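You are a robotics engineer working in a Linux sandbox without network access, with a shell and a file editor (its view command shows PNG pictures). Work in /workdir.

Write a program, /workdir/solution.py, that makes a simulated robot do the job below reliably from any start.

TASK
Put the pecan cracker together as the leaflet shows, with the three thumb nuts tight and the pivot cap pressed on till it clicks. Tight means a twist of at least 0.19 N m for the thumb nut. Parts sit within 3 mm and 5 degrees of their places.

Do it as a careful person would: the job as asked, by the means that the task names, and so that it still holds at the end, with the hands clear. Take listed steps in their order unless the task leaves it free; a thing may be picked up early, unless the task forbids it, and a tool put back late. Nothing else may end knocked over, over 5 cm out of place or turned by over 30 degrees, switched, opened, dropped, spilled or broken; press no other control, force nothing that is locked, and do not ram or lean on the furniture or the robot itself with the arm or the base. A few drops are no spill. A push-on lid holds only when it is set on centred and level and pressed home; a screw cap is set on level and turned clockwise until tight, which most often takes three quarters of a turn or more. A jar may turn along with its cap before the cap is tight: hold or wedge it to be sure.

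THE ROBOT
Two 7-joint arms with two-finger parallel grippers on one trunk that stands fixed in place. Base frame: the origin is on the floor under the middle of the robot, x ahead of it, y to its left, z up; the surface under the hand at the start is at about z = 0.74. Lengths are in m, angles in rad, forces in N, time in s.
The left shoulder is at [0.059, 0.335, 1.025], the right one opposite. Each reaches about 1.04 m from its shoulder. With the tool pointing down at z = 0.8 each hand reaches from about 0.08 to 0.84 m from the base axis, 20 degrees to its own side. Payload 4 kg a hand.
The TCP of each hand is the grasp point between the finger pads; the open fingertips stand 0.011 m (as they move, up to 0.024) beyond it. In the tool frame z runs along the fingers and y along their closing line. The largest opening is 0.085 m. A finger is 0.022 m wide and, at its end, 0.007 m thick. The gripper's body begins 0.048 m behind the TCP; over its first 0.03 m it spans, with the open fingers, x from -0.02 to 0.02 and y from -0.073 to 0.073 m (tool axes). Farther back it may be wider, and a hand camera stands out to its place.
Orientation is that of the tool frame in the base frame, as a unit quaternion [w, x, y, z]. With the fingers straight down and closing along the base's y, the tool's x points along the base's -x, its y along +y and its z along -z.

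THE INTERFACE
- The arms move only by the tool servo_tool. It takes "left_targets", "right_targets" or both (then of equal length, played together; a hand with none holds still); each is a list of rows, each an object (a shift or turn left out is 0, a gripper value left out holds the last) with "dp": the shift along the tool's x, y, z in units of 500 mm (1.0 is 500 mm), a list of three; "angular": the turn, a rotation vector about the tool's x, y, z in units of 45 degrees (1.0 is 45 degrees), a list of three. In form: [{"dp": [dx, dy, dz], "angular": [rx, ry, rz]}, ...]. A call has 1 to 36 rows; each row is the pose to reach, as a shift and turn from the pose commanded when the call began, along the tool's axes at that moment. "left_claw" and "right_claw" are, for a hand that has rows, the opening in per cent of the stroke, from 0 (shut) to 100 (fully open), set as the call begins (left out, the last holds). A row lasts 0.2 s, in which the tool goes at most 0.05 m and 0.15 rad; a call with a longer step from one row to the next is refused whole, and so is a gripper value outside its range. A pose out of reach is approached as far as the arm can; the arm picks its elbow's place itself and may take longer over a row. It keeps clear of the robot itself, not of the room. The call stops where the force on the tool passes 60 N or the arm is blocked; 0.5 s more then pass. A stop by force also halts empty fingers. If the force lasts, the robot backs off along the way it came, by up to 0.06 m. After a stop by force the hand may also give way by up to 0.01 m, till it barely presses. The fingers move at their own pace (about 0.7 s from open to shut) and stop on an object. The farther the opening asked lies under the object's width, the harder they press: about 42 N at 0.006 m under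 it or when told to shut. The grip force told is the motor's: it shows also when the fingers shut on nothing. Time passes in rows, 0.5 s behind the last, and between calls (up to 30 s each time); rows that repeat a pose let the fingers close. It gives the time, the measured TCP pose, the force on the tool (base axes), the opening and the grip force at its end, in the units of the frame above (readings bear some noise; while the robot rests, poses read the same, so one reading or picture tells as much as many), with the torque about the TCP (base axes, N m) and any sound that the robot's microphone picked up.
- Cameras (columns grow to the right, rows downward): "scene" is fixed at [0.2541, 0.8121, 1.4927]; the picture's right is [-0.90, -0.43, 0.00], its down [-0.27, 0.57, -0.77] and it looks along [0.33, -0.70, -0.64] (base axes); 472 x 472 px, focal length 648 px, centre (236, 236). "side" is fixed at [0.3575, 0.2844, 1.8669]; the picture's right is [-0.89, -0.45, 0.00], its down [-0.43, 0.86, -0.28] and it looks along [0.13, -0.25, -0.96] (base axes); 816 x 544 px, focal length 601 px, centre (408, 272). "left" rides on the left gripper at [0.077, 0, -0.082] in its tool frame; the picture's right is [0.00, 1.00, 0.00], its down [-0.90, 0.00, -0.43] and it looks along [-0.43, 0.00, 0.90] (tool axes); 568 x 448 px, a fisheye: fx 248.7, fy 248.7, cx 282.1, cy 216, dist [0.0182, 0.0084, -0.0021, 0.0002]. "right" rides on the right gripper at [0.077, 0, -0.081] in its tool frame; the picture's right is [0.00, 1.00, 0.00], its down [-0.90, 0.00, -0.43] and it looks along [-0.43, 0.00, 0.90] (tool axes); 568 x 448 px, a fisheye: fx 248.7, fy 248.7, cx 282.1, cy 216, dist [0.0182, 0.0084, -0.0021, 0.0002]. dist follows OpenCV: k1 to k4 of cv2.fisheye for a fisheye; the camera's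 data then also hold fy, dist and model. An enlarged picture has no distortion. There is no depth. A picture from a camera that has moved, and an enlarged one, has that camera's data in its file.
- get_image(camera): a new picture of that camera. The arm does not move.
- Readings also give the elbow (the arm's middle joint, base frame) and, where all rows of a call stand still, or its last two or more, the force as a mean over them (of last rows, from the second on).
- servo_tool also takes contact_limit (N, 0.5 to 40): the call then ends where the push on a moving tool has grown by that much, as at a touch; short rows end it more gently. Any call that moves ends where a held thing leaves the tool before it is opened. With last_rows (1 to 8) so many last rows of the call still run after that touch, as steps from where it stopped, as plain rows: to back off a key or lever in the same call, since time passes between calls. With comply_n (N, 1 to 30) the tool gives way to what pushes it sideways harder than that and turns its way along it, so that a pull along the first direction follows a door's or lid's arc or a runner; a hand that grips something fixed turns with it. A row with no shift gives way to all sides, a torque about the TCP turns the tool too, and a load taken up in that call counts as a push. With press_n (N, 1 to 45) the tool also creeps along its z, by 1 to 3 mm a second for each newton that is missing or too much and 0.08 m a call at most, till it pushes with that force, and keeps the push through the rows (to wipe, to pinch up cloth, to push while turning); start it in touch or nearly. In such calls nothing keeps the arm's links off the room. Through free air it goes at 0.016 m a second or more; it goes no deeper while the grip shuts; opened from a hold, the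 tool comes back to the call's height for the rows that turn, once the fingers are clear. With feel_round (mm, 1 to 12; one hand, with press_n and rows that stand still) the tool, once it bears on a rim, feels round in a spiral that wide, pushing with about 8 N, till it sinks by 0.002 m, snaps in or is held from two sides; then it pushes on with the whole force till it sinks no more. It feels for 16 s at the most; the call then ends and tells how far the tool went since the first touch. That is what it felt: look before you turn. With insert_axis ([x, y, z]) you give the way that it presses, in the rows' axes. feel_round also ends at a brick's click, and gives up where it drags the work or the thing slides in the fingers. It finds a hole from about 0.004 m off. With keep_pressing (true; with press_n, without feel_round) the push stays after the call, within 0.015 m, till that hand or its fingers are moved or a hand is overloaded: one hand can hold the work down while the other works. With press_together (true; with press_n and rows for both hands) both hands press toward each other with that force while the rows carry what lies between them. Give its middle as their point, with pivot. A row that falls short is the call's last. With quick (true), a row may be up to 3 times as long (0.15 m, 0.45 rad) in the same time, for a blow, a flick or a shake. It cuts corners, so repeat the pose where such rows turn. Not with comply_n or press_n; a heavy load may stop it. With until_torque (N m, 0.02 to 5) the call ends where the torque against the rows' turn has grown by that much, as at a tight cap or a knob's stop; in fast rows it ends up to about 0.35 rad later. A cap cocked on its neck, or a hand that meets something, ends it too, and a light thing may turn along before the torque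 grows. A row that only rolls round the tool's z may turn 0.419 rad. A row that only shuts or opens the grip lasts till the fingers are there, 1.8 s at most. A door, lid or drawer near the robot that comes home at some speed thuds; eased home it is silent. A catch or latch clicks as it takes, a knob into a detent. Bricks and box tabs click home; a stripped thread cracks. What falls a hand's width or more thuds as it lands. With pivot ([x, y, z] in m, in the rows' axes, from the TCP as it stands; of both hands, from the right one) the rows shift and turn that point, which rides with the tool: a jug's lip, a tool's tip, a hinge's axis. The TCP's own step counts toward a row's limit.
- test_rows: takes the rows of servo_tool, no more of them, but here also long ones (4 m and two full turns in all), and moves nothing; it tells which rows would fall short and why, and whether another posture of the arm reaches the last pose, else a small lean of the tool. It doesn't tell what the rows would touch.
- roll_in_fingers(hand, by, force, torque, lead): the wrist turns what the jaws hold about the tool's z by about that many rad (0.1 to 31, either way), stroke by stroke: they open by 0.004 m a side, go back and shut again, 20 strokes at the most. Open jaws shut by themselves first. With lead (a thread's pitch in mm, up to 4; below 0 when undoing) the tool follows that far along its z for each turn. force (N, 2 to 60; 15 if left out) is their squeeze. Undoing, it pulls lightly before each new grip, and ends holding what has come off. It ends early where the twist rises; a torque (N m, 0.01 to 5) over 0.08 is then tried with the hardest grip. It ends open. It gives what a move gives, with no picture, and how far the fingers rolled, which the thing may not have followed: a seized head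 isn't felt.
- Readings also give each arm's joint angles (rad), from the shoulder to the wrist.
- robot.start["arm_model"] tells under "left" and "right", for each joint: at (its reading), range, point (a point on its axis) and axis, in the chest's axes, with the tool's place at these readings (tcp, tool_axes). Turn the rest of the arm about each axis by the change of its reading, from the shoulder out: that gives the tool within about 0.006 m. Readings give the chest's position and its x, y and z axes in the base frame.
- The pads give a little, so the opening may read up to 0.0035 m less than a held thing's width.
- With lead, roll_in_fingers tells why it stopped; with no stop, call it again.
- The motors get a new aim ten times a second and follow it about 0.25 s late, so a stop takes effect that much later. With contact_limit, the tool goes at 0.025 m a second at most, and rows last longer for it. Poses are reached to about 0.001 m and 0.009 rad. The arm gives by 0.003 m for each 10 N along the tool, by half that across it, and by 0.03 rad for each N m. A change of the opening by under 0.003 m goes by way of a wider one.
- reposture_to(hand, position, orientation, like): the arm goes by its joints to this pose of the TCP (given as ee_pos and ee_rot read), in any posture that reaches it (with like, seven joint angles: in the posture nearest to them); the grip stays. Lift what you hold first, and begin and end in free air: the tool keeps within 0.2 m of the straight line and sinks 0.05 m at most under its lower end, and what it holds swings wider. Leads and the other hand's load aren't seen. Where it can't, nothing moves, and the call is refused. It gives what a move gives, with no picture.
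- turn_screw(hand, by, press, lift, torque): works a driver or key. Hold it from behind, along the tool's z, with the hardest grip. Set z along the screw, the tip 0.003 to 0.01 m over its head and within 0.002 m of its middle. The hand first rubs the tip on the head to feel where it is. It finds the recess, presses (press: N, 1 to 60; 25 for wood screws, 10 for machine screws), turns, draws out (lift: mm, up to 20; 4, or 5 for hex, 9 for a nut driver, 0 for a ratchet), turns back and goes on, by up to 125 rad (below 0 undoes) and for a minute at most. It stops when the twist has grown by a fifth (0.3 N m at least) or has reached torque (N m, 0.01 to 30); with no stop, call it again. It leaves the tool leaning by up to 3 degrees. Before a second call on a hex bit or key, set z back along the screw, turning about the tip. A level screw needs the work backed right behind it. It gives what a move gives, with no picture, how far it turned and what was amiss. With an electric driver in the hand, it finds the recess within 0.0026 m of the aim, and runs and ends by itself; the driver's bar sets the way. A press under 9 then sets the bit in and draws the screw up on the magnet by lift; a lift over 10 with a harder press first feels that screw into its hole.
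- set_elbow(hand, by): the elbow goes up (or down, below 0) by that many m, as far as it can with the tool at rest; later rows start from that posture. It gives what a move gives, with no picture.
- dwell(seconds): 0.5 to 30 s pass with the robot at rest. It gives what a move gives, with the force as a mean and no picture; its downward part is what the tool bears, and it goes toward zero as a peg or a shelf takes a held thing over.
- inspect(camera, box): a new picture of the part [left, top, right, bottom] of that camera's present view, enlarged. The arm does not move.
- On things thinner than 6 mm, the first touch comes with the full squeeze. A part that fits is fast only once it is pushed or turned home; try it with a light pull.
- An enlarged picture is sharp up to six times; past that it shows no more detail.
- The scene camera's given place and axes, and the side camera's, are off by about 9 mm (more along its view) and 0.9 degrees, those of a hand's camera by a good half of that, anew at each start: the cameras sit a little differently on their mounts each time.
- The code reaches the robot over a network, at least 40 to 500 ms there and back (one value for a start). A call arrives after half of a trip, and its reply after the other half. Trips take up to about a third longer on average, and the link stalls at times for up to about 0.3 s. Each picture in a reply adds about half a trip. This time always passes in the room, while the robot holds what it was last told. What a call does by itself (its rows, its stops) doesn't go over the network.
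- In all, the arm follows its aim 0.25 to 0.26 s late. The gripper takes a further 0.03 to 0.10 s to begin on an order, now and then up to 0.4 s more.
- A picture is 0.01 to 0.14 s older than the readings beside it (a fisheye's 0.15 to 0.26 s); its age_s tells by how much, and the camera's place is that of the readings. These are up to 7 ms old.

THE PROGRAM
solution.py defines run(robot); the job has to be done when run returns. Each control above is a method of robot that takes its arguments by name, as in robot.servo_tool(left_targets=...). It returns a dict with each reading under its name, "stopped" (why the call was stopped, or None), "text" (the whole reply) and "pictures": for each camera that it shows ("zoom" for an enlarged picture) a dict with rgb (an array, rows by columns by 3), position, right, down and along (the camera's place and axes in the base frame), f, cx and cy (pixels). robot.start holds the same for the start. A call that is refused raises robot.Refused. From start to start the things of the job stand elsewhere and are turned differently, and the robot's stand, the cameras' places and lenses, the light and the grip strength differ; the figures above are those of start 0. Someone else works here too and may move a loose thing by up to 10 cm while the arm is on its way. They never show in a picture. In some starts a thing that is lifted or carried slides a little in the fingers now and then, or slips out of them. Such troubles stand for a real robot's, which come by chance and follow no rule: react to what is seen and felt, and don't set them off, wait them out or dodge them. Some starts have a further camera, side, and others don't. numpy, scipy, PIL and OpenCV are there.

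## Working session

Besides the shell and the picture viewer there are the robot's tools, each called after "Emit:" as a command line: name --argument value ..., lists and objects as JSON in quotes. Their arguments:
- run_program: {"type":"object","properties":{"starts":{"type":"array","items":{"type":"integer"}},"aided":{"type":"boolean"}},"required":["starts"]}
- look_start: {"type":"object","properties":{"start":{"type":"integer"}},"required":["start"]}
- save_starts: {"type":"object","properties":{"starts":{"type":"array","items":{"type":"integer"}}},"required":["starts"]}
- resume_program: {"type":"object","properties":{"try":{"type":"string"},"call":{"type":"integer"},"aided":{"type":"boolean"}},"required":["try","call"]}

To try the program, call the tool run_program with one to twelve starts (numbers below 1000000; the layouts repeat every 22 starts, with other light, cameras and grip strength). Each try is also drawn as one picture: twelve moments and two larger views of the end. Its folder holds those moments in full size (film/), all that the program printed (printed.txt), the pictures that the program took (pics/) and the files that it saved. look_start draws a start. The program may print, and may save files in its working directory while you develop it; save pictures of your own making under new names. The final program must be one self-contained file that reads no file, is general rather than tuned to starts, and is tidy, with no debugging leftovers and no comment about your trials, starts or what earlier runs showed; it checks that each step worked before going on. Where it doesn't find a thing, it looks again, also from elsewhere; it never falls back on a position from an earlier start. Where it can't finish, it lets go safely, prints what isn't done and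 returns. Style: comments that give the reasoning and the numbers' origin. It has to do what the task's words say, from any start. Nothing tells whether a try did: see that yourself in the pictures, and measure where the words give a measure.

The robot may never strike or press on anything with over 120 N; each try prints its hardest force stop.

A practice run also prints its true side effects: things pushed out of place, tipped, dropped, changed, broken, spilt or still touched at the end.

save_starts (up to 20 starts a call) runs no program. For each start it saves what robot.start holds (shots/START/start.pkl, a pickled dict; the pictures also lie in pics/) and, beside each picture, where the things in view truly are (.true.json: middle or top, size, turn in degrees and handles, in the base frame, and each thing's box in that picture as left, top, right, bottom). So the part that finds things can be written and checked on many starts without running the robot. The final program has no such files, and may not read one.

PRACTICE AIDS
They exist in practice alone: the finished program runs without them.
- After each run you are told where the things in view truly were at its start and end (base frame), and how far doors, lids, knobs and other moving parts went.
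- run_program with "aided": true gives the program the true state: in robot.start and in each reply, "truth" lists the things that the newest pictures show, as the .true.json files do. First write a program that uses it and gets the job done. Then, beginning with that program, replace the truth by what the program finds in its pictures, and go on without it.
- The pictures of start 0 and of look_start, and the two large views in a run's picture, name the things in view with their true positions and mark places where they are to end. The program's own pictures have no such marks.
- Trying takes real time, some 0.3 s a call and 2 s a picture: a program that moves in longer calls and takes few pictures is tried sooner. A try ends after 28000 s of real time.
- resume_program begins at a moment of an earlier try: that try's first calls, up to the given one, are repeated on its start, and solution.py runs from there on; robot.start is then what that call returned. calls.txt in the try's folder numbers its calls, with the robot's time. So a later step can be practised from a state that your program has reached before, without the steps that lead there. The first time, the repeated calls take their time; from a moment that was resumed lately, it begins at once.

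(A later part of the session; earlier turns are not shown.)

```bash
cd /workdir && ls && wc -l src/*.py && cat mk.sh && cat src/p1.py src/p2.py
```

```text
__pycache__
dev
mk.sh
out
pics
runs
shots
solution.py
src
start0
  233 src/p1.py
  318 src/p2.py
  186 src/p3.py
  150 src/p4.py
  522 src/p5.py
 1409 total
#!/bin/sh
cd /workdir; if [ "$1" = final ]; then cat src/p[1-5].py > solution.py; else cat src/p[1-5].py dev/log.py $1 > solution.py; fi; python -m py_compile solution.py && wc -l solution.py
"""Assemble the pecan cracker: find the parts with the hand cameras, then fit them one by one."""
import collections
import functools
import itertools

import cv2
import numpy as np
from scipy.sparse import csr_matrix
from scipy.spatial.transform import Rotation

MM = 1e-3
DEG = np.pi / 180
TABLE = 0.74                       # height of the work surface, from the task's text
AHEAD, ACROSS, UP = np.eye(3)


class Trouble(Exception):
    """A step didn't work; the text says which."""


# ---------------------------------------------------------------- poses (4 x 4 matrices)

def frame(place=(0, 0, 0), turn=(0, 0, 0)):
    T = np.eye(4)
    T[:3, :3], T[:3, 3] = Rotation.from_rotvec(turn).as_matrix(), place
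    return T


def flat(x, y, z, yaw=0.0):
    return frame((x, y, z), (0, 0, yaw))


def shifted(T, by):
    return frame(by) @ T


def raised(T, by):
    return shifted(T, by * UP)


def levelled(T):
    """T with the axis that stands most upright set quite upright."""
    axis = T[:3, np.abs(T[2, :3]).argmax()]
    return nudged(T, np.r_[0, 0, 0, np.cross(axis * np.sign(axis[2]), UP)])


def on_table(T):
    return flat(*T[:2, 3], TABLE, lean_and_yaw(T)[1])


def apply(T, points):
    return np.asarray(points) @ T[:3, :3].T + T[:3, 3]


def rotvec(R):
    return Rotation.from_matrix(R[:3, :3]).as_rotvec()


def wrap(angle):
    return (angle + np.pi) % (2 * np.pi) - np.pi


def lean_and_yaw(R):
    """Split a rotation into a yaw and, after it, a lean (a level rotation vector)."""
    axis = np.cross(UP, R[:3, 2])
    size = np.linalg.norm(axis)
    lean = axis / size * np.arctan2(size, R[2, 2]) if size > 1e-9 else np.zeros(3)
    rest = frame(turn=-lean)[:3, :3] @ R[:3, :3]
    return lean, np.arctan2(rest[1, 0], rest[0, 0])


def nudged(T, step):
    """T shifted by step[:3] and turned about its own origin by step[3:], in base axes."""
    out = frame(turn=step[3:]) @ T
    out[:3, 3] = T[:3, 3] + step[:3]
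    return out


def difference(T, start):
    """The step that takes start to T, as nudged() takes it."""
    return np.r_[T[:3, 3] - start[:3, 3], rotvec(T[:3, :3] @ start[:3, :3].T)]


inv, norm = np.linalg.inv, np.linalg.norm
DOWN = np.diag([-1.0, 1.0, -1.0, 1.0])     # fingers down, the camera on the side of the base's -x


# ---------------------------------------------------------------- the arms

REACH = 0.725       # shoulder to wrist: the arm model gives 0.735 m stretched out, less a margin
WRIST = 0.309       # wrist centre to TCP, from the arm model
STROKE = 0.085


def fingertip(opening):
    """How far the fingertips stand beyond the TCP: an arc through the task's 11 mm (open) and 24 mm."""
    return np.interp(opening / MM, (0, 30, 47, 62, 77, 85), (24, 23.6, 21.5, 18.5, 14.2, 11)) * MM


class Arm:
    """One arm with its gripper and camera.

    servo_tool counts from the pose last commanded, which no reading tells: the joints move in steps
    of 0.1 degrees, so the tool stands up to a millimetre beside it. A Kalman filter over the readings
    therefore keeps track of the commanded pose, and moves are worked out from that.
    """
    NOISE = np.diag([0.5 * MM] * 3 + [0.004] * 3) ** 2

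    def __init__(self, robot, name):
        self.robot, self.name, self.side = robot, name, 1 if name == "left" else -1
        points = robot.start["arm_model"][name]["point"]
        self.shoulder = np.add(robot.start["chest position"], (*points[0][:2], points[1][2]))
        self.stuck = False         # it has fallen short of a pose
        self.twisted = False       # its wrist may have flipped, or its elbow wandered off
        self.read(robot.start)
        self.aim, self.doubt, self.posture = self.pose, self.NOISE, self.joints
        self.lens = robot.start["pictures"][name]
        self.mounts = [inv(self.pose) @ camera_pose(self.lens)]
        self.fix = np.eye(4)       # from the camera's stated pose to its true one
        self.calibrated = False
        self.home = flat(0.40, 0.45 * self.side, 1.08, 0.7 * self.side) @ DOWN      # clear of the other arm's work
        self.shunned = []          # poses that it tried in vain

    def read(self, reply):
        w, x, y, z = reply[self.name + "_ee_rot"]
        self.pose = frame(reply[self.name + "_ee_pos"], Rotation.from_quat((x, y, z, w)).as_rotvec())
        self.opening = reply[self.name + "_opening"]
        self.force, self.torque = np.array(reply[self.name + "_force"]), np.array(reply[self.name + "_ft_torque"])
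        self.joints = reply[self.name + "_joint angles"]
        self.twisted |= self.joints[5] < 0.3 or self.pose[2, 2] > -0.5      # a nearly straight wrist, a steep lean
        self.reply = reply

    @property
    def mount(self):
        """The camera's stated pose in the tool frame, averaged, since the tool's readings are noisy."""
        return nudged(self.mounts[0], np.mean([difference(m, self.mounts[0]) for m in self.mounts], axis=0))

    def stretch(self, T):
        return norm(apply(T, (0, 0, -WRIST)) - self.shoulder)

    def drawn_in(self, T):
        """T, moved level toward the shoulder as far as it takes to reach it."""
        out = apply(T, (0, 0, -WRIST)) - self.shoulder
        excess = 1 - np.sqrt(REACH ** 2 - out[2] ** 2) / norm(out[:2])
        return shifted(T, -max(excess, 0) * out * (1, 1, 0))

    def bearing(self, point):
        return np.arctan2(*(point - self.shoulder)[1::-1])

    def winding(self, T):
        """The tool's heading against the arm's direction, in 0..2 pi; the last joint reads about pi less this."""
        return self.side * (lean_and_yaw(T @ DOWN)[1] - self.bearing(apply(T, (0, 0, -WRIST)))) % (2 * np.pi)

    def path(self, goals, step, swing=0.14):
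        """Rows from the commanded pose through the goals, turning the way that the last joint allows."""
        poses, here = [], self.aim
        wound = np.pi - self.joints[6]
        wound += wrap(self.winding(here) - wound)
        for goal in goals:
            # Near the last joint's stops the elbow swings to help: half a radian outward, hardly inward.
            ends = [w for w in self.winding(goal) + np.array([-2, 0, 2]) * np.pi if -0.5 < w < 2 * np.pi - 0.1
                    or abs(w - wound) < 0.2]
            end = min(ends, key=lambda w: abs(w - wound))
            (lean0, yaw0), (lean1, yaw1) = lean_and_yaw(here @ DOWN), lean_and_yaw(goal @ DOWN)
            turn = self.side * (end - wound)
            turn += wrap(yaw1 - yaw0 - turn)
            way = goal[:3, 3] - here[:3, 3]
            count = int(np.ceil(max(norm(way) / step, (abs(turn) + norm(lean1 - lean0)) / swing, 1e-6)))
            for u in np.arange(1, count + 1) / count:
                poses.append(frame(here[:3, 3] + u * way, lean0 + u * (lean1 - lean0))
                             @ flat(0, 0, 0, yaw0 + u * turn) @ DOWN)
            here, wound = goal, end
        return poses

    def play(self, poses, opening=None, **options):
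        """Send absolute poses as rows. Returns why the robot stopped early, or None."""
        if opening is not None:
            options[self.name + "_claw"] = float(np.clip(100 * opening / STROKE, 0, 100))
        for first in range(0, len(poses), 36):
            steps = [inv(self.aim) @ T for T in poses[first:first + 36]]
            rows = [{"dp": (s[:3, 3] / 0.5).tolist(), "angular": (rotvec(s) / (45 * DEG)).tolist()} for s in steps]
            self.read(self.robot.servo_tool(**{self.name + "_targets": rows}, **options))
            short = "out of reach" in self.reply["text"]
            stopped, self.stuck = self.reply["stopped"] or ("out of reach" if short else None), self.stuck or short
            if stopped:
                self.aim, self.doubt = self.pose, self.NOISE
                return stopped
            self.track(self.aim @ steps[-1])
        return None

    def track(self, aim):
        spread = np.eye(6)      # an error of the heading becomes one of place over the way gone
        spread[:3, 3:] = np.cross(np.eye(3), aim[:3, 3] - self.aim[:3, 3]).T
        self.aim, self.doubt = aim, spread @ self.doubt @ spread.T + self.NOISE / 100
        if norm(self.force) < 4:            # in contact the arm gives, and the reading misleads
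            gain = self.doubt @ inv(self.doubt + self.NOISE)
            self.aim = nudged(aim, gain @ difference(self.pose, aim))
            self.doubt = self.doubt - gain @ self.doubt

    def move(self, *goals, step=0.04, rest=2, **options):
        """Go through the goals and rest there for some rows: a picture is a row older than its reading."""
        poses = self.path(goals, step)
        return self.play(poses + poses[-1:] * rest, **options)

    def straighten(self):
        """Go home by the joints, into the posture of the start."""
        x, y, z, w = Rotation.from_matrix(self.home[:3, :3]).as_quat().tolist()
        self.read(self.robot.reposture_to(hand=self.name, position=self.home[:3, 3].tolist(), orientation=[w, x, y, z],
                                          like=list(self.posture)))
        self.aim, self.doubt, self.stuck, self.twisted = self.pose, self.NOISE, False, False

    def grip(self, opening):
        self.play([self.aim] * 3, opening)

    def look(self, point, radius):
        """An enlarged picture of what lies within radius of a point."""
        x, y, z = apply(inv(self.pose @ self.mount @ self.fix), point)
        off = np.arctan2(np.hypot(x, y), z)
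        centre = np.array([self.lens["cx"], self.lens["cy"]]) + self.lens["f"] * off * np.array([x, y]) / np.hypot(x, y)
        size = np.array(self.lens["rgb"].shape[1::-1])
        half = np.clip(self.lens["f"] * np.arctan2(radius, norm((x, y, z))), 48, 170)    # 48 px: sixfold
        centre = np.clip(centre, half, size - half)
        reply = self.robot.inspect(camera=self.name, box=[int(v) for v in (*centre - half, *centre + half)])
        picture = reply["pictures"]["zoom"]
        self.mounts.append(inv(self.pose) @ camera_pose(picture))
        return View(picture, self)


def camera_pose(picture):
    T = np.eye(4)
    axes = np.array([picture["right"], picture["down"], picture["along"]]).T
    T[:3, :3], T[:3, 3] = Rotation.from_matrix(axes).as_matrix(), picture["position"]
    return T


# ---------------------------------------------------------------- shapes (given in mm)

def ring(x, y, r):
    a = np.arange(24) * 15 * DEG
    return np.c_[x + r * np.cos(a), y + r * np.sin(a)]


def outline(x0, x1, y0, y1, r=0, r1=None):
    """A rectangle, counterclockwise; its corners have the radius r, or r1 at the x1 end."""
    y0, y1 = sorted((y0, y1))
    if not r:
        return np.array([(x1, y1), (x0, y1), (x0, y0), (x1, y0)], float)
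    r1 = r1 or r
    corners = (x1 - r1, y1 - r1, r1), (x0 + r, y1 - r, r), (x0 + r, y0 + r, r), (x1 - r1, y0 + r1, r1)
    return np.array([(x + q * np.cos(a), y + q * np.sin(a)) for k, (x, y, q) in enumerate(corners)
                     for a in (k + np.linspace(0, 1, 6)) * 90 * DEG])


def level(polygon, z):
    return np.c_[polygon, np.full(len(polygon), z)]


def prism(polygon, z0, z1):
    return np.array([level(polygon, z0), level(polygon, z1)])


def box(x0, x1, y0, y1, z0, z1, r=0, r1=None):
    return prism(outline(x0, x1, y0, y1, r, r1), z0, z1)


def lathe(x, y, *profile):
    return np.array([level(ring(x, y, r), z) for r, z in profile])


def lying(solid):
    """A solid laid down so that its height runs along x."""
    return solid[..., [2, 0, 1]]


def unit(v):
    return v / (norm(v, axis=-1, keepdims=True) + 1e-12)


class Shape:
    """Convex solids, each a stack of polygons, and marks (outlines drawn on them).

    It keeps their faces as planes, and points along their edges with the normals of the two faces there.
    """

    def __init__(self, solids, marks=(), step=1.5):
        self.solids, self.marks, self.step, self.planes = solids, marks, step * MM, []
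        edges = []      # start, end, the two normals, the solid's number
        for k, s in enumerate(solids):
            after, corners = np.roll(s, -1, 1), s.shape[1]
            sides = unit(np.cross(after[1:] - s[:-1], s[1:] - after[:-1]))
            top = unit(np.cross(s[0], after[0]).sum(0))
            faces = np.concatenate([np.tile(-top, (1, corners, 1)), sides, np.tile(top, (1, corners, 1))])
            normals = np.vstack([*sides, -top, top])
            self.planes.append((normals, (normals * np.vstack([*s[:-1], s[0, 0], s[-1, 0]])).sum(1) * MM))
            for group in (s, after, faces[:-1], faces[1:]), (s[:-1], s[1:], np.roll(sides, 1, 1), sides):
                edges += [(*e, k) for e in zip(*(g.reshape(-1, 3) for g in group))]
        for mark in marks:
            face = unit(np.cross(mark, np.roll(mark, -1, 0)).sum(0))
            edges += [(a, b, face, 0 * face, -1) for a, b in zip(mark, np.roll(mark, -1, 0))]
        a, b, face1, face2, owner = (np.array(column) for column in zip(*edges))
        length = norm(b - a, axis=1)
        count = np.maximum(1, np.round(length / step)).astype(int)
        i = np.repeat(np.arange(len(a)), count)
        along = np.concatenate([(np.arange(n) + 0.5) / n for n in count])
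        points = (a[i] + (b - a)[i] * along[:, None]) * MM
        keep = np.ones(len(i), bool)
        for k, (normals, offsets) in enumerate(self.planes):      # no edge shows where two solids join
            keep &= ((points @ normals.T - offsets).max(1) > 0.1 * MM) | (owner[i] == k) | (owner[i] < 0)
        i, self.points = i[keep], points[keep]
        self.tangents, self.weights = unit(b - a)[i], (length / count)[i] / step
        self.face1, self.face2 = face1[i], face2[i]
        self.sharp = (self.face1 * self.face2).sum(1) < 0.85      # else a facet of a round surface
        self.middle = (self.points.min(0) + self.points.max(0)) / 2
        self.radius = norm(self.points - self.middle, axis=1).max()
        self.corners = np.vstack([s.reshape(-1, 3) for s in solids]) * MM
        self.probes = np.vstack([self.points[::2], [s.mean((0, 1)) * MM for s in solids]])      # to test for overlap

    def laid(self, up):
        """The pose in which it lies on z = 0 (to the whole mm), with that axis up and its middle over the origin."""
        T = frame(turn=np.cross(up, UP) * np.pi / 2 + (np.pi * (up[2] < 0), 0, 0))
        return shifted(T, -np.r_[apply(T, self.middle)[:2], apply(T, self.corners)[:, 2].min().round(3)])

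    def facing(self, eye):
        """Of each edge point, how many of its two faces are turned to the eye; with one it is an outline."""
        return sum((eye @ n.T > (self.points * n).sum(1)).astype(int) for n in (self.face1, self.face2))

    def hides(self, eye, points, margin=-0.15 * MM):
        hidden = np.zeros(len(points), bool)
        for normals, offsets in self.planes:      # clip the line of sight against each solid
            a, b = points @ normals.T - offsets - margin, eye @ normals.T - offsets - margin
            t = a / np.where(a == b, 1, a - b)
            hidden |= np.where(a > 0, np.where(b > 0, 2, t), 0).max(1) < np.where((a <= 0) & (b > 0), t, 1).min(1)
        return hidden

    def gap(self, points):
        """How far the nearest of the points lies outside (near corners somewhat less)."""
        return min((points @ normals.T - offsets).max(1).min() for normals, offsets in self.planes)


# All sizes below were measured in enlarged pictures of the parts, taken from several sides.

def bed_shape():
    """Origin under the middle of the slab, x toward the lever; the ram's line is y = 12."""
    slab = [level(outline(c - 144.8, 144.8 - c, c - 55.7, 55.7 - c, 11.8 - c), z)
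            for c, z in ((1.4, 2.4), (0, 3.8), (0, 12.4), (1.4, 13.8))]
    solids = [np.array(slab), box(-140.9, -129.1, -9.75, 33.75, 13.8, 31.2),
              lathe(-113, 12, (3, 14), (3, 51.45), (2, 53)), lathe(84, -18, (5, 13.8), (5, 41.3), (3.7, 43.3))]
    for s in 1, -1:
        solids += [box(x0, x1, 12 + s * y0, 12 + s * y1, 13.8, top) for x0, x1, y0, y1, top in (
            (-25.65, 5.8, 10.8, 37.65, 33.9), (-129.1, -100.4, 15.8, 21.75, 21.4), (-88.3, -31.8, 23.8, 27.8, 20.5),
            (-92.2, -88.3, 16.3, 27.8, 20.5), (-31.8, -26.5, 16.3, 27.8, 20.5))]
        solids += [lathe(-10, 12 + s * 28, (3, 33.9), (3, 56.1), (2, 57.65)),
                   lathe(128.9, -18 + s * 19.5, (3.7, 13.8), (3.7, 23.4), (2.2, 25.4))]
    return Shape(solids, [level(outline(-129.25, -38.85, -49.2, -32.85), 14.3)])


def pin(x, y):
    return lathe(x, y, (4, 19.5), (4, 36.7), (1.85, 40))


def hole(x, r, z):
    """The rim of a hole; at z = 0 it faces down."""
    return level(ring(x, 0, r), z)[::1 if z else -1]


@functools.cache
def hand_shape(opening, whole=True):
    """The gripper at an opening (whole mm) in the tool frame; else its fingers alone, as its camera sees them."""
    tip, half = fingertip(opening * MM) / MM, opening / 2
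    solids = [box(-20, 20, -half - 31, half + 31, -78, -48)]
    for s in 1, -1:
        solids += [box(-11, 11, s * half, s * (half + 7), tip - 37.5, tip),
                   np.array([level(outline(-11, 11, s * half, s * (half + out)), z)
                             for out, z in ((31, -48), (14, tip - 12))])]
    if whole:
        solids += [box(-40, 40, -40, 40, -300, -78), box(40, 100, -45, 45, -120, -72)]
    return Shape(solids, step=3)


BED = bed_shape()
SLAB = Shape(BED.solids[:1], step=3)
ANVIL = Shape([box(-14.8, 14.8, -14.9, 14.9, -0.3, 25.5, 0.9), lying(lathe(0, 10.1, (9.1, 14.8), (9.1, 26.9)))],
              [hole(0, 3.9, 25.5), hole(0, 3.9, 0)])
RAM = Shape([box(-59.7, 8.1, -9.8, 9.8, 0.2, 19.3), lying(lathe(0, 9.75, (8.9, -71.8), (8.9, -59.7))), pin(0, 0)])
KEEPER = Shape([box(-38, 38, -13.8, 13.8, 0, 9.3, 2.9)], [hole(-28, 3.8, 9.6), hole(28, 3.8, 9.6)])
BAR = Shape([box(-40.4, 39.9, -9.45, 9.45, -0.2, 9.45, 4.5, 9.4)], [hole(-30, 4.7, 10), hole(30, 4.7, 10)])
GUARD = Shape([lying(prism(np.array([(22.9, 0), (22.9, 32.7), (15.6, 39.7), (-15.6, 39.7), (-22.9, 32.7), (-22.9, 0)]),
                           -27.3, 27.3))])
NUT = Shape([lathe(0, 0, (12.15, 5.35), (12.15, 15.05)), lathe(0, 0, (7.55, 0), (7.55, 5.35))],
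            [hole(0, 3.2, 15.15), hole(0, 4.35, 0)])
CAP = Shape([lathe(0, 0, (9.95, 0.15), (9.85, 10.9), (8, 15.45))], [hole(0, 8, 15.45), hole(0, 5.5, 0)])
LEVER = Shape([lathe(0, 0, (12.9, 0), (12.9, 19.6)), box(-8.8, 8.8, -8.8, 38.8, 0, 19.6, 8.7), pin(0, 30),
               box(0, 84.2, -5.8, 5.8, 2, 15),
               lying(lathe(0, 11, (8, 84.2), (9.4, 90), (9.4, 140), (8, 151), (3, 156)))], [hole(0, 5.5, 19.9)])
TRAY = Shape([box(-94.5, 94.5, -49.5, 49.5, 0, 4, 10)] + [box(-87, 87, s * 44.5, s * 49.3, 4, 9.5) for s in (1, -1)]
             + [box(x, x + 4.8, -42, 42, 4, 9.5) for x in (-94.3, 89.5)])


def on_page(points):
    """From (across, up the page) to the leaflet's frame; the page leans back by 30 degrees."""
    return np.array(points) @ [(1, 0, 0), (0, 0.495, 0.869)] + (0, -0.3, 2.2)


LEAFLET = Shape([lying(prism(np.array([(0, 2), (193, 2), (150, 265)]), -210, 210))],
                [on_page(outline(*panel)) for panel in ((-100, 0, 8, 183), (101, 202, 8, 95), (-200, 101, 95, 183),
                                                        (107, 175, 33, 58))], step=3)


# ---------------------------------------------------------------- seeing

class View:
    """One enlarged (so undistorted) picture from a hand camera."""

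    def __init__(self, picture, arm):
        self.arm, self.stated, self.f = arm, camera_pose(picture), picture["f"]
        self.centre = np.array([picture["cx"], picture["cy"]]) - 0.5
        self.tool, self.hand = self.stated @ inv(arm.mount), hand_shape(round(arm.opening / MM), False)
        # Logarithms make an edge as strong in shade as in light; the offset keeps the grain of black down.
        r, g, b = np.log(cv2.GaussianBlur(picture["rgb"].astype(np.float32), (0, 0), 0.8) + 25).transpose(2, 0, 1)
        self.image = np.dstack([(r + g + b) / 3, 2 * (r - g), b - (r + g) / 2])
        light = self.image[..., 0]
        low, high = np.percentile(light, (65, 90))
        self.image -= np.median(self.image[(light >= low) & (light <= high)], axis=0)     # the table becomes 0, 0, 0
        self.plans = {}

    @property
    def pose(self):
        return self.stated @ self.arm.fix

    def project(self, points):
        local = apply(inv(self.pose), points)
        return self.f * local[..., :2] / np.maximum(local[..., 2:], MM) + self.centre

    def sees(self, points, things=()):
        """Which points are in the picture, and hidden neither by the hand nor by things (shape, pose)."""
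        pixels = self.project(points)
        seen = ((pixels > 4) & (pixels < np.array(self.image.shape[1::-1]) - 5)).all(1)
        for shape, T, margin in [(self.hand, self.tool, 1.5 * MM)] + [(*thing, 0.2 * MM) for thing in things]:
            back = inv(T)
            seen[seen] = ~shape.hides(apply(back, self.pose[:3, 3]), apply(back, points[seen]), margin)
        return seen

    def sample(self, pixels):
        pixels = pixels.astype(np.float32)
        return cv2.remap(self.image, pixels[..., 0], pixels[..., 1], cv2.INTER_LINEAR, borderMode=cv2.BORDER_REPLICATE)

    def edges(self, shape, T, things, reach):
        """Look for the shape's visible edges within reach of where they should be.

        Returns a dict of arrays: the points, each edge's normal in the picture and how far along it
        (pixels) and how strong the edge found is.
        """
        eye = apply(inv(T), self.pose[:3, 3])
        facing = shape.facing(eye)
        i = np.flatnonzero((facing == 1) | (facing == 2) & shape.sharp)
        i = i[self.sees(apply(T, shape.points[i]), things)]
        i = i[~shape.hides(eye, shape.points[i])]
        if len(i) < 6:
            return None
        points = apply(T, shape.points[i])
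        pixels = self.project(points)
        along = unit(self.project(points + shape.tangents[i] @ T[:3, :3].T * 0.1 * MM) - pixels)
        across = along[:, ::-1] * (-1, 1)
        scale = self.f / apply(inv(self.pose), points)[:, 2]        # pixels a metre
        span = max(2.0, reach * np.median(scale))
        steps = np.arange(-int(span) - 3, int(span) + 4)
        profile = np.mean([self.sample((pixels + k * along)[:, None] + across[:, None] * steps[:, None])
                           for k in (-1.5, 0, 1.5)], axis=0)
        slope = norm(profile[:, 2:] - profile[:, :-2], axis=2) / 2
        before, here, after, steps = slope[:, :-2], slope[:, 1:-1], slope[:, 2:], steps[2:-2]
        merit = (here >= before) * (here > after) * np.sqrt(here) * np.exp(-0.5 * (steps / (0.6 * span)) ** 2)
        best = np.arange(len(i)), merit.argmax(1)
        before, here, after = before[best], here[best], after[best]
        between = np.clip(0.5 * (before - after) / np.minimum(before - 2 * here + after, -1e-9), -0.5, 0.5)
        return dict(points=points, across=across, scale=scale, off=steps[best[1]] + between, weight=shape.weights[i],
                    strength=here * (merit[best] > 0), rim=facing[i] == 1)

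    def plan(self, cell):
        """The picture redrawn on the table's plane: its first cell's place, colours, validity and edges by direction."""
        key = cell, self.arm.fix.tobytes()
        if key not in self.plans:
            corners = np.array([(0, 0), (0, 1), (1, 0), (1, 1)]) * self.image.shape[1::-1]
            rays = np.c_[(corners - self.centre) / self.f, np.ones(4)] @ self.pose[:3, :3].T
            ground = self.pose[:2, 3] + rays[:, :2] * (self.pose[2, 3] - TABLE) / np.maximum(-rays[:, 2:], 0.3)
            low, high = np.maximum(ground.min(0), WORKTOP[0]), np.minimum(ground.max(0), WORKTOP[1])
            x, y = np.meshgrid(*(np.arange(a, max(b, a + 0.02), cell / 2) for a, b in zip(low, high)), indexing="ij")
            points = np.dstack([x, y, np.full(x.shape, TABLE)])
            size = y.shape[1] // 2, y.shape[0] // 2
            fine = self.sample(self.project(points[:2 * size[1], :2 * size[0]]))
            colours = cv2.resize(fine, size, interpolation=cv2.INTER_AREA)
            rough = points[::6, ::6]
            valid = self.sees(rough.reshape(-1, 3)).reshape(rough.shape[:2]).astype(np.uint8)
            valid = cv2.erode(np.kron(valid, np.ones((3, 3), np.uint8)), np.ones((3, 3)))[:size[1], :size[0]]
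            gx, gy = (cv2.Sobel(colours, cv2.CV_32F, *d) / 8 for d in ((0, 1), (1, 0)))
            twice = ((gx + 1j * gy) ** 2).sum(2)       # squared, so that an edge's two senses add up
            strength = np.sqrt(np.abs(twice))
            strength = strength ** 2 / (strength ** 2 + 0.03 ** 2) * valid
            ways = [strength * np.cos(np.angle(twice) - k * np.pi / 6).clip(0) ** 4 for k in range(12)]
            ways = np.array([cv2.dilate(w.astype(np.float32), np.ones((2, 2))) for w in ways] + [valid], np.float32)
            self.plans[key] = low + cell / 4, colours, ways
        return self.plans[key]


MOUNT_DOUBT = np.array([5 * MM, 5 * MM, 12 * MM] + [0.7 * DEG] * 3)      # the task's figures; most along the view
WORKTOP = np.array([(0.22, -0.68), (1.10, 0.68)])      # the part of the table that either hand can get at


def fit(shape, T, views, doubt, reaches, things=(), axes=np.eye(3), calibrate=False):
    """Move a shape until its edges lie on those in the views.

    doubt is how far T may be off (mm along, then degrees about the axes); reaches are the ever narrower
    search widths (mm). With calibrate, the cameras' mounts are corrected along with it. Returns the pose,
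    the share of the outline that was found where it should be, and the length of outline seen.
    """
    start, arms = T, list({view.arm: 0 for view in views}) if calibrate else []
    turn = np.kron(np.eye(2), axes)
    prior = np.diag(np.r_[np.zeros(6), np.tile(1 / MOUNT_DOUBT, len(arms))] ** 2)
    prior[:6, :6] = turn @ np.diag((np.multiply(doubt, [MM] * 3 + [DEG] * 3)) ** -2.0) @ turn.T
    for reach in np.multiply(reaches, MM):
        rows, found = [], []
        for view in views:
            e = view.edges(shape, T, things, reach)
            if e is None:
                continue
            local = apply(inv(view.pose), e["points"])
            slope = np.c_[e["across"], -(e["across"] * local[:, :2]).sum(1) / local[:, 2]]
            base = slope @ view.pose[:3, :3].T
            row = np.zeros((len(local), len(prior)))
            row[:, :6] = np.c_[base, np.cross(e["points"] - T[:3, 3], base)]
            if calibrate:
                k = 6 + 6 * arms.index(view.arm)
                row[:, k:k + 6] = -np.c_[slope, np.cross(local, slope)]
            rows.append(row)
            found.append(e)
        if not rows:
            return T, 0.0, 0.0
        J, e = np.vstack(rows), {key: np.concatenate([f[key] for f in found]) for key in found[0]}
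        off, blur = e["off"] / e["scale"], np.maximum(0.2 * MM, 0.5 / e["scale"])
        gone = np.concatenate([difference(T, start)] + [difference(arm.fix, np.eye(4)) for arm in arms])
        step = np.zeros(len(prior))
        for _ in range(6):
            width = np.maximum(blur, reach / 4)
            w = e["weight"] * np.minimum(e["strength"] / 0.05, 1) ** 2 / (1 + ((off - J @ step) / width) ** 2)
            w /= (3 * width) ** 2       # neighbouring points err alike, so each counts for little
            step = np.linalg.solve(J.T @ (J * w[:, None]) + prior, J.T @ (w * off) - prior @ gone)
        T = nudged(T, step[:6])
        for k, arm in enumerate(arms, 1):
            arm.fix = arm.fix @ frame(step[6 * k:6 * k + 3], step[6 * k + 3:6 * k + 6])
    good = np.minimum(e["strength"] / 0.02, 1) ** 2 / (1 + ((off - J @ step) / (2.5 * blur)) ** 4)
    weight = e["weight"] * e["rim"]
    return T, (good * weight).sum() / (weight.sum() + 1e-9), weight.sum() * shape.step
```

```bash
cd /workdir && cat src/p3.py src/p4.py
```

```text
# ---------------------------------------------------------------- finding things

# Paints as boxes in a View's three channels (lightness, red against green, blue), measured under many lights.
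GREEN = [((-1.3, -0.9, -0.2), (-0.3, -0.25, 0.2))]
RED = [((-1.4, 0.5, -0.8), (0.1, 2.5, 0.0))]
GOLD = [((-1.3, -0.25, -1.1), (0.4, 0.7, -0.2)), ((0.08, -0.3, -0.3), (0.6, 0.3, 0.2))]      # or glaring
BLACK = [((-2.0, -0.22, -0.1), (-0.5, 0.2, 0.2))]
GREY = [((-1.2, -0.2, -0.1), (-0.4, 0.15, 0.2))]
STEEL = [((-0.75, -0.25, -0.12), (0.6, 0.15, 0.25))]
CLEAR = [((-0.5, -0.22, -0.08), (0.0, -0.04, 0.12))]
PRINT = [((-1.6, -0.9, -0.3), (-0.2, -0.1, 0.2))]
TILE = 16


class Kind:
    """What a sort of thing looks like.

    That is its shape and paint, the turn after which it looks the same, the grid on which it's searched (mm),
    and which of its axes may point up after a fall.
    """

    def __init__(self, name, shape, paint, period=360, cell=2.0, falls=(), spots=None, yaws=None):
        self.name, self.shape, self.paint, self.period, self.cell = name, shape, paint, period * DEG, cell * MM
        self.rough, self.yaws = Shape(shape.solids, shape.marks, step=2.5 * cell), yaws
        self.rests = [shape.laid(up) for up in (UP, *falls)]
        corners = shape.solids[0].reshape(-1, 3)
        if spots is None:
            spots = (0.38 * corners.mean(0) + 0.62 * corners)[np.linspace(0, len(corners) - 1, 12).astype(int)]
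        self.spots = spots * MM       # where the paint should show

    def painted(self, colours):
        return np.any([((colours > low) & (colours < high)).all(-1) for low, high in self.paint], axis=0)

    def search(self, view, cover, rest):
        """Slide the outline over the view at every yaw; the best (score, pose) of each tile of the table."""
        origin, colours, ways = view.plan(self.cell)
        paint = (self.painted(colours) * ways[-1]).astype(np.float32)
        pad = TILE + int(2 * self.shape.radius / self.cell)
        layers = np.pad(np.concatenate([ways, paint[None]]), ((0, 0), (pad, pad), (pad, pad)))
        windows = np.lib.stride_tricks.sliding_window_view(layers, (TILE, TILE), axis=(1, 2))
        around = np.ones((TILE + int(self.shape.radius / self.cell),) * 2)
        worth = cv2.dilate(cv2.dilate(paint, np.ones((3, 3))) * ways[:-1].max(0), around)
        period = self.period if abs(rest[2, 2]) > 0.5 else 2 * np.pi
        count = int(period * self.shape.radius / (3 * self.cell)) + 1
        yaws = np.linspace(0, period, count, endpoint=False) if self.yaws is None else self.yaws
        poses, eye = np.array([flat(0, 0, 0, yaw) @ rest for yaw in yaws]), view.pose[:3, 3]
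        turns = poses[:, :3, :3]
        points, spots = (np.array([apply(T, p) for T in poses]) for p in (self.rough.points, self.spots))
        tangents = self.rough.tangents @ turns.transpose(0, 2, 1)

        def cells(p):      # where points show on the table's plane, as corners of windows
            ground = eye[:2] + (p - eye)[..., :2] * (eye[2] - TABLE) / np.maximum(eye[2] - p[..., 2:], 0.01)
            index = np.ceil((ground - origin) / self.cell).astype(int) + pad - TILE // 2
            return np.clip(index, 0, np.subtract(windows.shape[1:3], 1)).T

        tiles = np.argwhere(worth[TILE // 2::TILE, TILE // 2::TILE] > 0.5) * TILE + TILE // 2
        centres = level(origin + tiles * self.cell, TABLE)
        corners = centres[:, None] + level(outline(-1, 1, -1, 1) * TILE * self.cell / 2, 5 * MM)
        found = []
        for centre in centres[view.sees(corners.reshape(-1, 3), cover).reshape(-1, 4).any(1)]:
            yaw, k = np.nonzero(self.rough.facing(((eye - centre - poses[:, None, :3, 3]) @ turns)[:, 0]) == 1)
            p, t = points[yaw, k] + centre, tangents[yaw, k]
            along = t[:, :2] + t[:, 2:] * (p - eye)[:, :2] / np.maximum(eye[2] - p[:, 2:], 0.01)
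            way = np.round(np.arctan2(along[:, 0], -along[:, 1]) / (15 * DEG)).astype(int) % 12
            i, j = cells(p)
            weight = (self.rough.weights[k] * norm(along, axis=1).clip(0, 1)).astype(np.float32)
            share = csr_matrix((weight, (yaw, np.arange(len(k)))))       # adds up each yaw's points
            least = min(0.7, 0.06 / self.shape.radius) * (share @ np.ones(len(k)))       # big things may be cut off
            seen = np.maximum(share @ windows[12, i, j, TILE // 2, TILE // 2], least)
            score = share @ windows[way, i, j].reshape(len(k), -1) / seen[:, None]
            i, j = cells(spots + centre)
            score += 0.3 * (windows[13, i, j].mean(0).reshape(score.shape) - 1)
            best, di, dj = np.unravel_index(score.argmax(), (len(turns), TILE, TILE))
            place = centre + np.array([di - TILE // 2, dj - TILE // 2, 0]) * self.cell
            found.append((score.max(), shifted(poses[best], place), eye))
        return found

    def rate(self, T, views, cover, doubt, reaches, axes=np.eye(3)):
        """Fit from T. Returns a score from 0 to 1 (edges and paint are right, and enough shows) and the pose."""
        T, quality, seen = fit(self.shape, T, views, doubt, reaches, cover, axes)
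        points = apply(T, self.spots)
        hits = np.concatenate([self.painted(view.sample(view.project(points)[None])[0])[view.sees(points, cover)]
                               for view in views])
        paint = hits.mean() if len(hits) else 0.7
        return quality * min(1, 0.3 + paint) * min(1, seen / min(4 * self.shape.radius, 0.12)), T

    def settle(self, T, views, cover, reaches):
        """Fit a thing that lies level; what looks nearly the same when turned is tried that way too."""
        count = {"ram": 2, "bar": 2, "anvil": 4}.get(self.name, 1)
        pivot = frame(apply(T, self.shape.middle * (self.name != "anvil", 1, 1)))       # the anvil's nose counts for little
        starts = [pivot @ flat(0, 0, 0, k * 2 * np.pi / count) @ inv(pivot) @ T for k in range(count)]
        doubt = (10, 10, 0.3, 0.2, 0.2, 10) if views[0].arm.calibrated else (10, 10, 12, 1, 1, 10)
        return max((self.rate(start, views, cover, doubt, reaches) for start in starts), key=first)

    def alike(self, T):
        """The poses in which it looks the same as in T, with the same side up."""
        if abs(T[2, 2]) < 0.5:
            return [T]
        return [T @ flat(0, 0, 0, yaw) for yaw in np.arange(0, 6.2, self.period or 20 * DEG)]

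    def apart(self, A, B):
        """The distance and the angle between two of its poses."""
        step = difference(A, B)
        turn = wrap(lean_and_yaw(inv(B) @ A)[1] * 2 * np.pi / self.period) * self.period / 2 / np.pi if self.period else 0
        return norm(step[:3]), max(abs(turn), np.arccos(np.clip(A[:3, 2] @ B[:3, 2], -1, 1)))


def first(pair):
    return pair[0]


class Thing:
    def __init__(self, kind, pose):
        self.kind, self.name, self.shape, self.pose = kind, kind.name, kind.shape, pose
        self.step = None        # once it sits on the bed, the leaflet's step that put it there

    @property
    def middle(self):
        return apply(self.pose, self.shape.middle)

    @property
    def side_up(self):
        return tuple(levelled(self.pose)[2, :3].round())

    def gap(self, shape, T):
        """The room between this thing and another shape, if under 3 cm; below 0 they overlap."""
        ours, theirs = apply(self.pose, self.shape.corners), apply(T, shape.corners)
        apart = np.maximum(ours.min(0) - theirs.max(0), theirs.min(0) - ours.max(0)).max()
        if apart > 0.03:
            return apart
        between = inv(self.pose) @ T
        return min(self.shape.gap(apply(between, shape.probes)), shape.gap(apply(inv(between), self.shape.probes)))


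KINDS = {kind.name: kind for kind in (
    Kind("bed", BED, GREEN, cell=5),
    Kind("leaflet", LEAFLET, PRINT, cell=6, yaws=np.arange(-110, -69, 2.5) * DEG,       # it faces the reader
         spots=on_page([(-180, 25), (-55, 27), (30, 52), (60, 42), (160, 55), (115, 55), (-175, 115), (-75, 115)])),
    Kind("lever", LEVER, RED, cell=3), Kind("tray", TRAY, GREY, 180, cell=4), Kind("bar", BAR, GOLD),
    Kind("keeper", KEEPER, BLACK, 180), Kind("ram", RAM, STEEL, falls=[ACROSS, -ACROSS]),
    Kind("anvil", ANVIL, STEEL, falls=[-UP, ACROSS, -ACROSS, AHEAD]),
    Kind("guard", GUARD, CLEAR, 180, falls=[-UP, ACROSS, AHEAD]),
    Kind("nut", NUT, GOLD, 0, 1.5, [-UP, AHEAD]), Kind("cap", CAP, BLACK, 0, 1.5, [-UP, AHEAD]))}


def cover_of(things):
    """What can hide a thing: all but the clear guard."""
    return [(thing.shape, thing.pose) for thing in things if thing.name != "guard"]


def floor_at(point, things):
    """How high over the table a small thing would lie here: in the tray, or on the bed's slab."""
    for thing in things:
        if thing.name in ("tray", "bed") and thing.shape.hides(
                apply(inv(thing.pose), point + UP), apply(inv(thing.pose), [(*point[:2], TABLE)]))[0]:
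            return thing.shape.solids[0][..., 2].max() * MM
    return 0.0


def matches(kind, views, others, rest, reaches):
    """Yields (score, pose) for the likeliest few places of a kind lying so, where no other thing is."""
    cover, tried = cover_of(others), []
    large = [(shape, T) for shape, T in cover if shape.radius > 0.12]
    for score, T, eye in sorted((c for view in views for c in kind.search(view, large, rest)), key=first, reverse=True):
        if score < 0.3 or len(tried) == 5:
            return
        middle = apply(T, kind.shape.middle)
        T = shifted(T, (eye - middle) * floor_at(middle, others) / (eye - middle)[2])       # along the line of sight
        if any(kind.apart(T, other) < (4 * kind.cell,) for other in tried) or any(
                thing.gap(kind.shape, T) < -4 * MM or norm(thing.middle - apply(T, kind.shape.middle)) < 12 * MM
                for thing in others if thing.name != "tray"):
            continue
        tried.append(T)
        match = kind.settle(T, views, cover, reaches)
        yield match
        if match[0] > 0.85:
            return


def find(kind, views, others, fallen=False):
    """The best match for a kind as (score, pose), or None. Unless it may have fallen, it's taken to be upright."""
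    reaches = [kind.cell / MM * k for k in (2.5, 1.5, 1)] + [1.5] + [0.8] * fallen        # its sides differ in details
    found = [match for rest in kind.rests[:None if fallen else 1] for match in matches(kind, views, others, rest, reaches)]
    return max((match for match in found if match[0] > 0.4), key=first, default=None)


# ---------------------------------------------------------------- planning

class Grip:
    """A way to take a part: the fingertips' middle (mm, in its frame), the hand's heading, the width held."""

    def __init__(self, tips, heading, width, cost=0.0):
        self.tips, self.heading, self.width, self.cost = np.multiply(tips, MM), heading * DEG, width * MM, cost

    def tool(self, turned, tilt):
        """The tool in the part's frame, tilted about its closing line; no corner of a pad sinks by that."""
        corner = 11 * MM * np.sin(tilt)
        return (flat(*self.tips, self.heading + turned) @ frame((-corner, 0, abs(corner)), (0, tilt, 0))
                @ DOWN @ frame((0, 0, -fingertip(self.width))))


# The first grip of each part is the one that suits its place on the bed. The others close at right angles
# to it: a part beyond the upright hand's reach can only be taken by a hand that leans toward the robot.
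GRIPS = {
    "anvil": [Grip((0, 0, 11), 0, 29.8), Grip((6, 0, 4), 90, 41.9, 3)],
    "ram": [Grip((-5, 0, 3), 0, 19.4), Grip((-32, 0, 3), 0, 19.4, 1), Grip((0, 0, 21.5), 90, 8, 4)],
    "keeper": [Grip((0, 0, 2.2), 0, 27.8), Grip((0, 0, 2.2), 90, 75.8, 1.5)],
    "lever": [Grip((27, 0, 3), 0, 11.6), Grip((62, 0, 3), 0, 11.6, 1), Grip((0, 26, 3), 90, 17.6, 3)],
    "bar": [Grip((0, 0, 2.2), 0, 18.7), Grip((0, 0, 2.2), 90, 79.6, 5)],
    "guard": [Grip((0, 0, 14), 0, 45.8), Grip((0, 0, 14), 90, 54.6, 4)],
    "nut": [Grip((0, 0, 4), 0, 25.4), Grip((0, 0, 8), 0, 25.4, 2.5)],
    "cap": [Grip((0, 0, 3), 0, 20), Grip((0, 0, 7.5), 0, 20, 3)]}
# Where a part that has fallen over is taken: here the point is the middle of the faces that the pads meet.
PINCHES = {
    "anvil": [Grip((0, 0, 12.8), 0, 29.8), Grip((6, 0, 10), 90, 41.9)],
    "ram": [Grip((-32, 0, 9.7), 90, 79.9)],
    "guard": [Grip((0, 0, 18), 0, 45.8), Grip((0, 0, 38), 90, 54.6)],
    "nut": [Grip((0, 0, 10.2), 0, 25.4)],
    "cap": [Grip((0, 0, 6), 0, 20)]}
TILTS = np.array([0, 4, -4, 8, -8, 12, -12, 17, -17, 22, 28, 34, 40, 46, 52]) * DEG      # over 0 the camera rises
RIGHTING = 65 * DEG     # a quarter turn from this tilt ends at -25 degrees, where the camera is still well over the table
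HOVER = 0.06            # the hand looks from this far above where it will grip or let go
SLACK = 7 * MM          # the fingers let go by opening this much
# The tool's pose on the part, the part's poses when taken and put, and its axis that points up when it's put.
Plan = collections.namedtuple("Plan", "cost arm grip tool take put up", defaults=[np.inf] + [None] * 6)


def fingers(opening):
    return hand_shape(round(min(opening, STROKE) / MM))


def room(shape, T, things):
    return min([thing.gap(shape, T) for thing in things], default=1.0)


def awkwardness(arm, T, opening, things):
    """What speaks against a pose of the hand; infinite where it's out of reach or would touch something."""
    stretch, twist = max(arm.stretch(T), arm.stretch(raised(T, HOVER))), abs(arm.winding(T) - np.pi)
    wrist = apply(T, (0, 0, -WRIST))
    inward = T[:2, 2] @ unit((arm.shoulder - wrist)[:2])          # a tool that points back bends the wrist most
    outward = max(0, -inward) * (T[2, 2] > -0.5)                  # steep and in line with the forearm, it flips the wrist
    if (not 0.35 < stretch < REACH or twist > np.pi - 0.3 or inward > 0.3 or outward > 0.35
            or wrist[0] < 0.22 or arm.side * wrist[1] < -0.25):
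        return np.inf
    hand = fingers(opening)
    gap = room(hand, T, things)
    if gap < 0.8 * MM or apply(T, hand.corners)[:, 2].min() < TABLE + MM:
        return np.inf
    return (max(0, 1 - gap / (8 * MM)) * 3 + max(0, stretch - 0.68) * 20 + outward * 5
            + max(0, twist - 2.4) + max(0, -arm.side * wrist[1]) * 4
            + 6 * sum(norm(off[:2]) < 0.02 and norm(off[3:]) < 0.3 for off in (difference(T, F) for F in arm.shunned)))


def pinches(kind, up):
    """The holds on a fallen part: those that turn it a quarter toward upright, and dearer ones that only move it."""
    for grip, sense, tilt in itertools.product(PINCHES[kind.name], (1, -1), (RIGHTING, *TILTS)):
        line = sense * flat(0, 0, 0, grip.heading)[:3, 1].round()
        toward = np.cross(line, up)
        then = toward if tilt == RIGHTING else up
        stable = any(rest[2, :3] @ then > 0.5 for rest in kind.rests)
        if line @ up or tilt == RIGHTING and not (stable and then[2] > up[2]):
            continue
        z = -np.cos(tilt) * up - np.sin(tilt) * toward
        tool = np.eye(4)
        tool[:3] = np.c_[np.cross(line, z), line, z, grip.tips - z * (fingertip(grip.width) - 9 * MM)]
        for side in up, then:           # the fingers keep 2 mm off the table, before and after
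            low = (apply(tool, fingers(grip.width).corners) @ side).min() - (kind.shape.corners @ side).min()
            tool = shifted(tool, side * max(0, 2 * MM - low))
        yield 0 if tilt == RIGHTING else 8 + abs(tilt) / (5 * DEG), grip, tool, then


@functools.cache
def holds(name, up):
    """Each (cost, grip, the tool's pose on the part, its axis that ends up) where only the pads touch; cheapest first."""
    part = Thing(KINDS[name], np.eye(4))
    options = pinches(part.kind, np.array(up)) if up[2] < 1 else (
        (grip.cost + abs(tilt) / (5 * DEG), grip, grip.tool(turned, tilt), UP) for grip in GRIPS[name]
        for turned in (0, np.pi)[:1 + (part.kind.period > 4)] for tilt in TILTS)
    return sorted((o for o in options if part.gap(fingers(o[1].width + 4 * MM), o[2]) > MM), key=first)


def best_plan(arms, part, things, place=None):
    """The cheapest way to take a part and, if a place is given, to put it there with the same grip."""
    best = Plan()
    ends = [(levelled(part.pose), 10 * MM)] + [(place, SLACK)] * (place is not None)
    for (cost, grip, tool, up), arm in itertools.product(holds(part.name, part.side_up), arms):
        poses = []
        for pose, slack in ends:
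            if cost >= best.cost:
                break
            more, T = min(((awkwardness(arm, T @ tool, grip.width + slack, things), T)
                           for T in part.kind.alike(pose)), key=first)
            cost += more
            poses.append(T)
        if cost < best.cost:
            best = Plan(cost, arm, grip, tool, poses[0], poses[-1], up)
    return best


def free_spots(part, up, things, arm, tool):
    """Yields clear poses on the table, near enough for either hand, for a part that this arm holds so."""
    grid = sorted(itertools.product(np.arange(0.34, 0.64, 0.03), np.arange(-0.3, 0.31, 0.03)),
                  key=lambda p: np.hypot(p[0] - 0.4, p[1]))
    rest = part.shape.laid(up)
    facing = lean_and_yaw(rest @ tool @ DOWN)[1]
    for x, y in grid:
        if room(NUT, flat(x, y, TABLE), things) < 0.03:
            continue
        for winding in np.array([180, 135, 225, 90, 270, 45, 315]) * DEG:
            T = flat(x, y, TABLE, arm.bearing(np.array([x, y, 0])) + arm.side * winding - facing) @ rest
            if room(part.shape, T, things) >= 0.03 and awkwardness(arm, T @ tool, STROKE, things) < 2:
                yield T


def route(arm, goal, things, load=None):
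    """Poses that lead to the goal: up, across and down, as low as leaves room for the hand and its load.

    The load is a part's shape and its pose in the tool frame.
    """
    bodies = [(fingers(STROKE if load is None else arm.opening), np.eye(4))] + [load] * (load is not None)

    def lowest(T):
        return min(apply(T @ offset, shape.corners)[:, 2].min() for shape, offset in bodies) - TABLE

    def clear(T):
        return lowest(T) > 0.02 and all(room(shape, T @ offset, things) > 8 * MM for shape, offset in bodies)

    for front, height in itertools.product((np.inf, 0.66, 0.56), (0.05, 0.075, 0.11, 0.15)):
        a, b = (arm.drawn_in(raised(T, max(0, height - lowest(T)))) for T in (arm.aim, goal))
        back = [shifted(T, (min(0, front - T[0, 3]), 0, 0)) for T in (a, b)]        # away from the leaflet
        across = [T for T in arm.path([a, *back, b], 0.02)[len(arm.path([a], 0.02)):]]
        if all(clear(T) for T in across):
            return [a, *back, b, goal]
    raise Trouble("there is no clear way for the hand")
```

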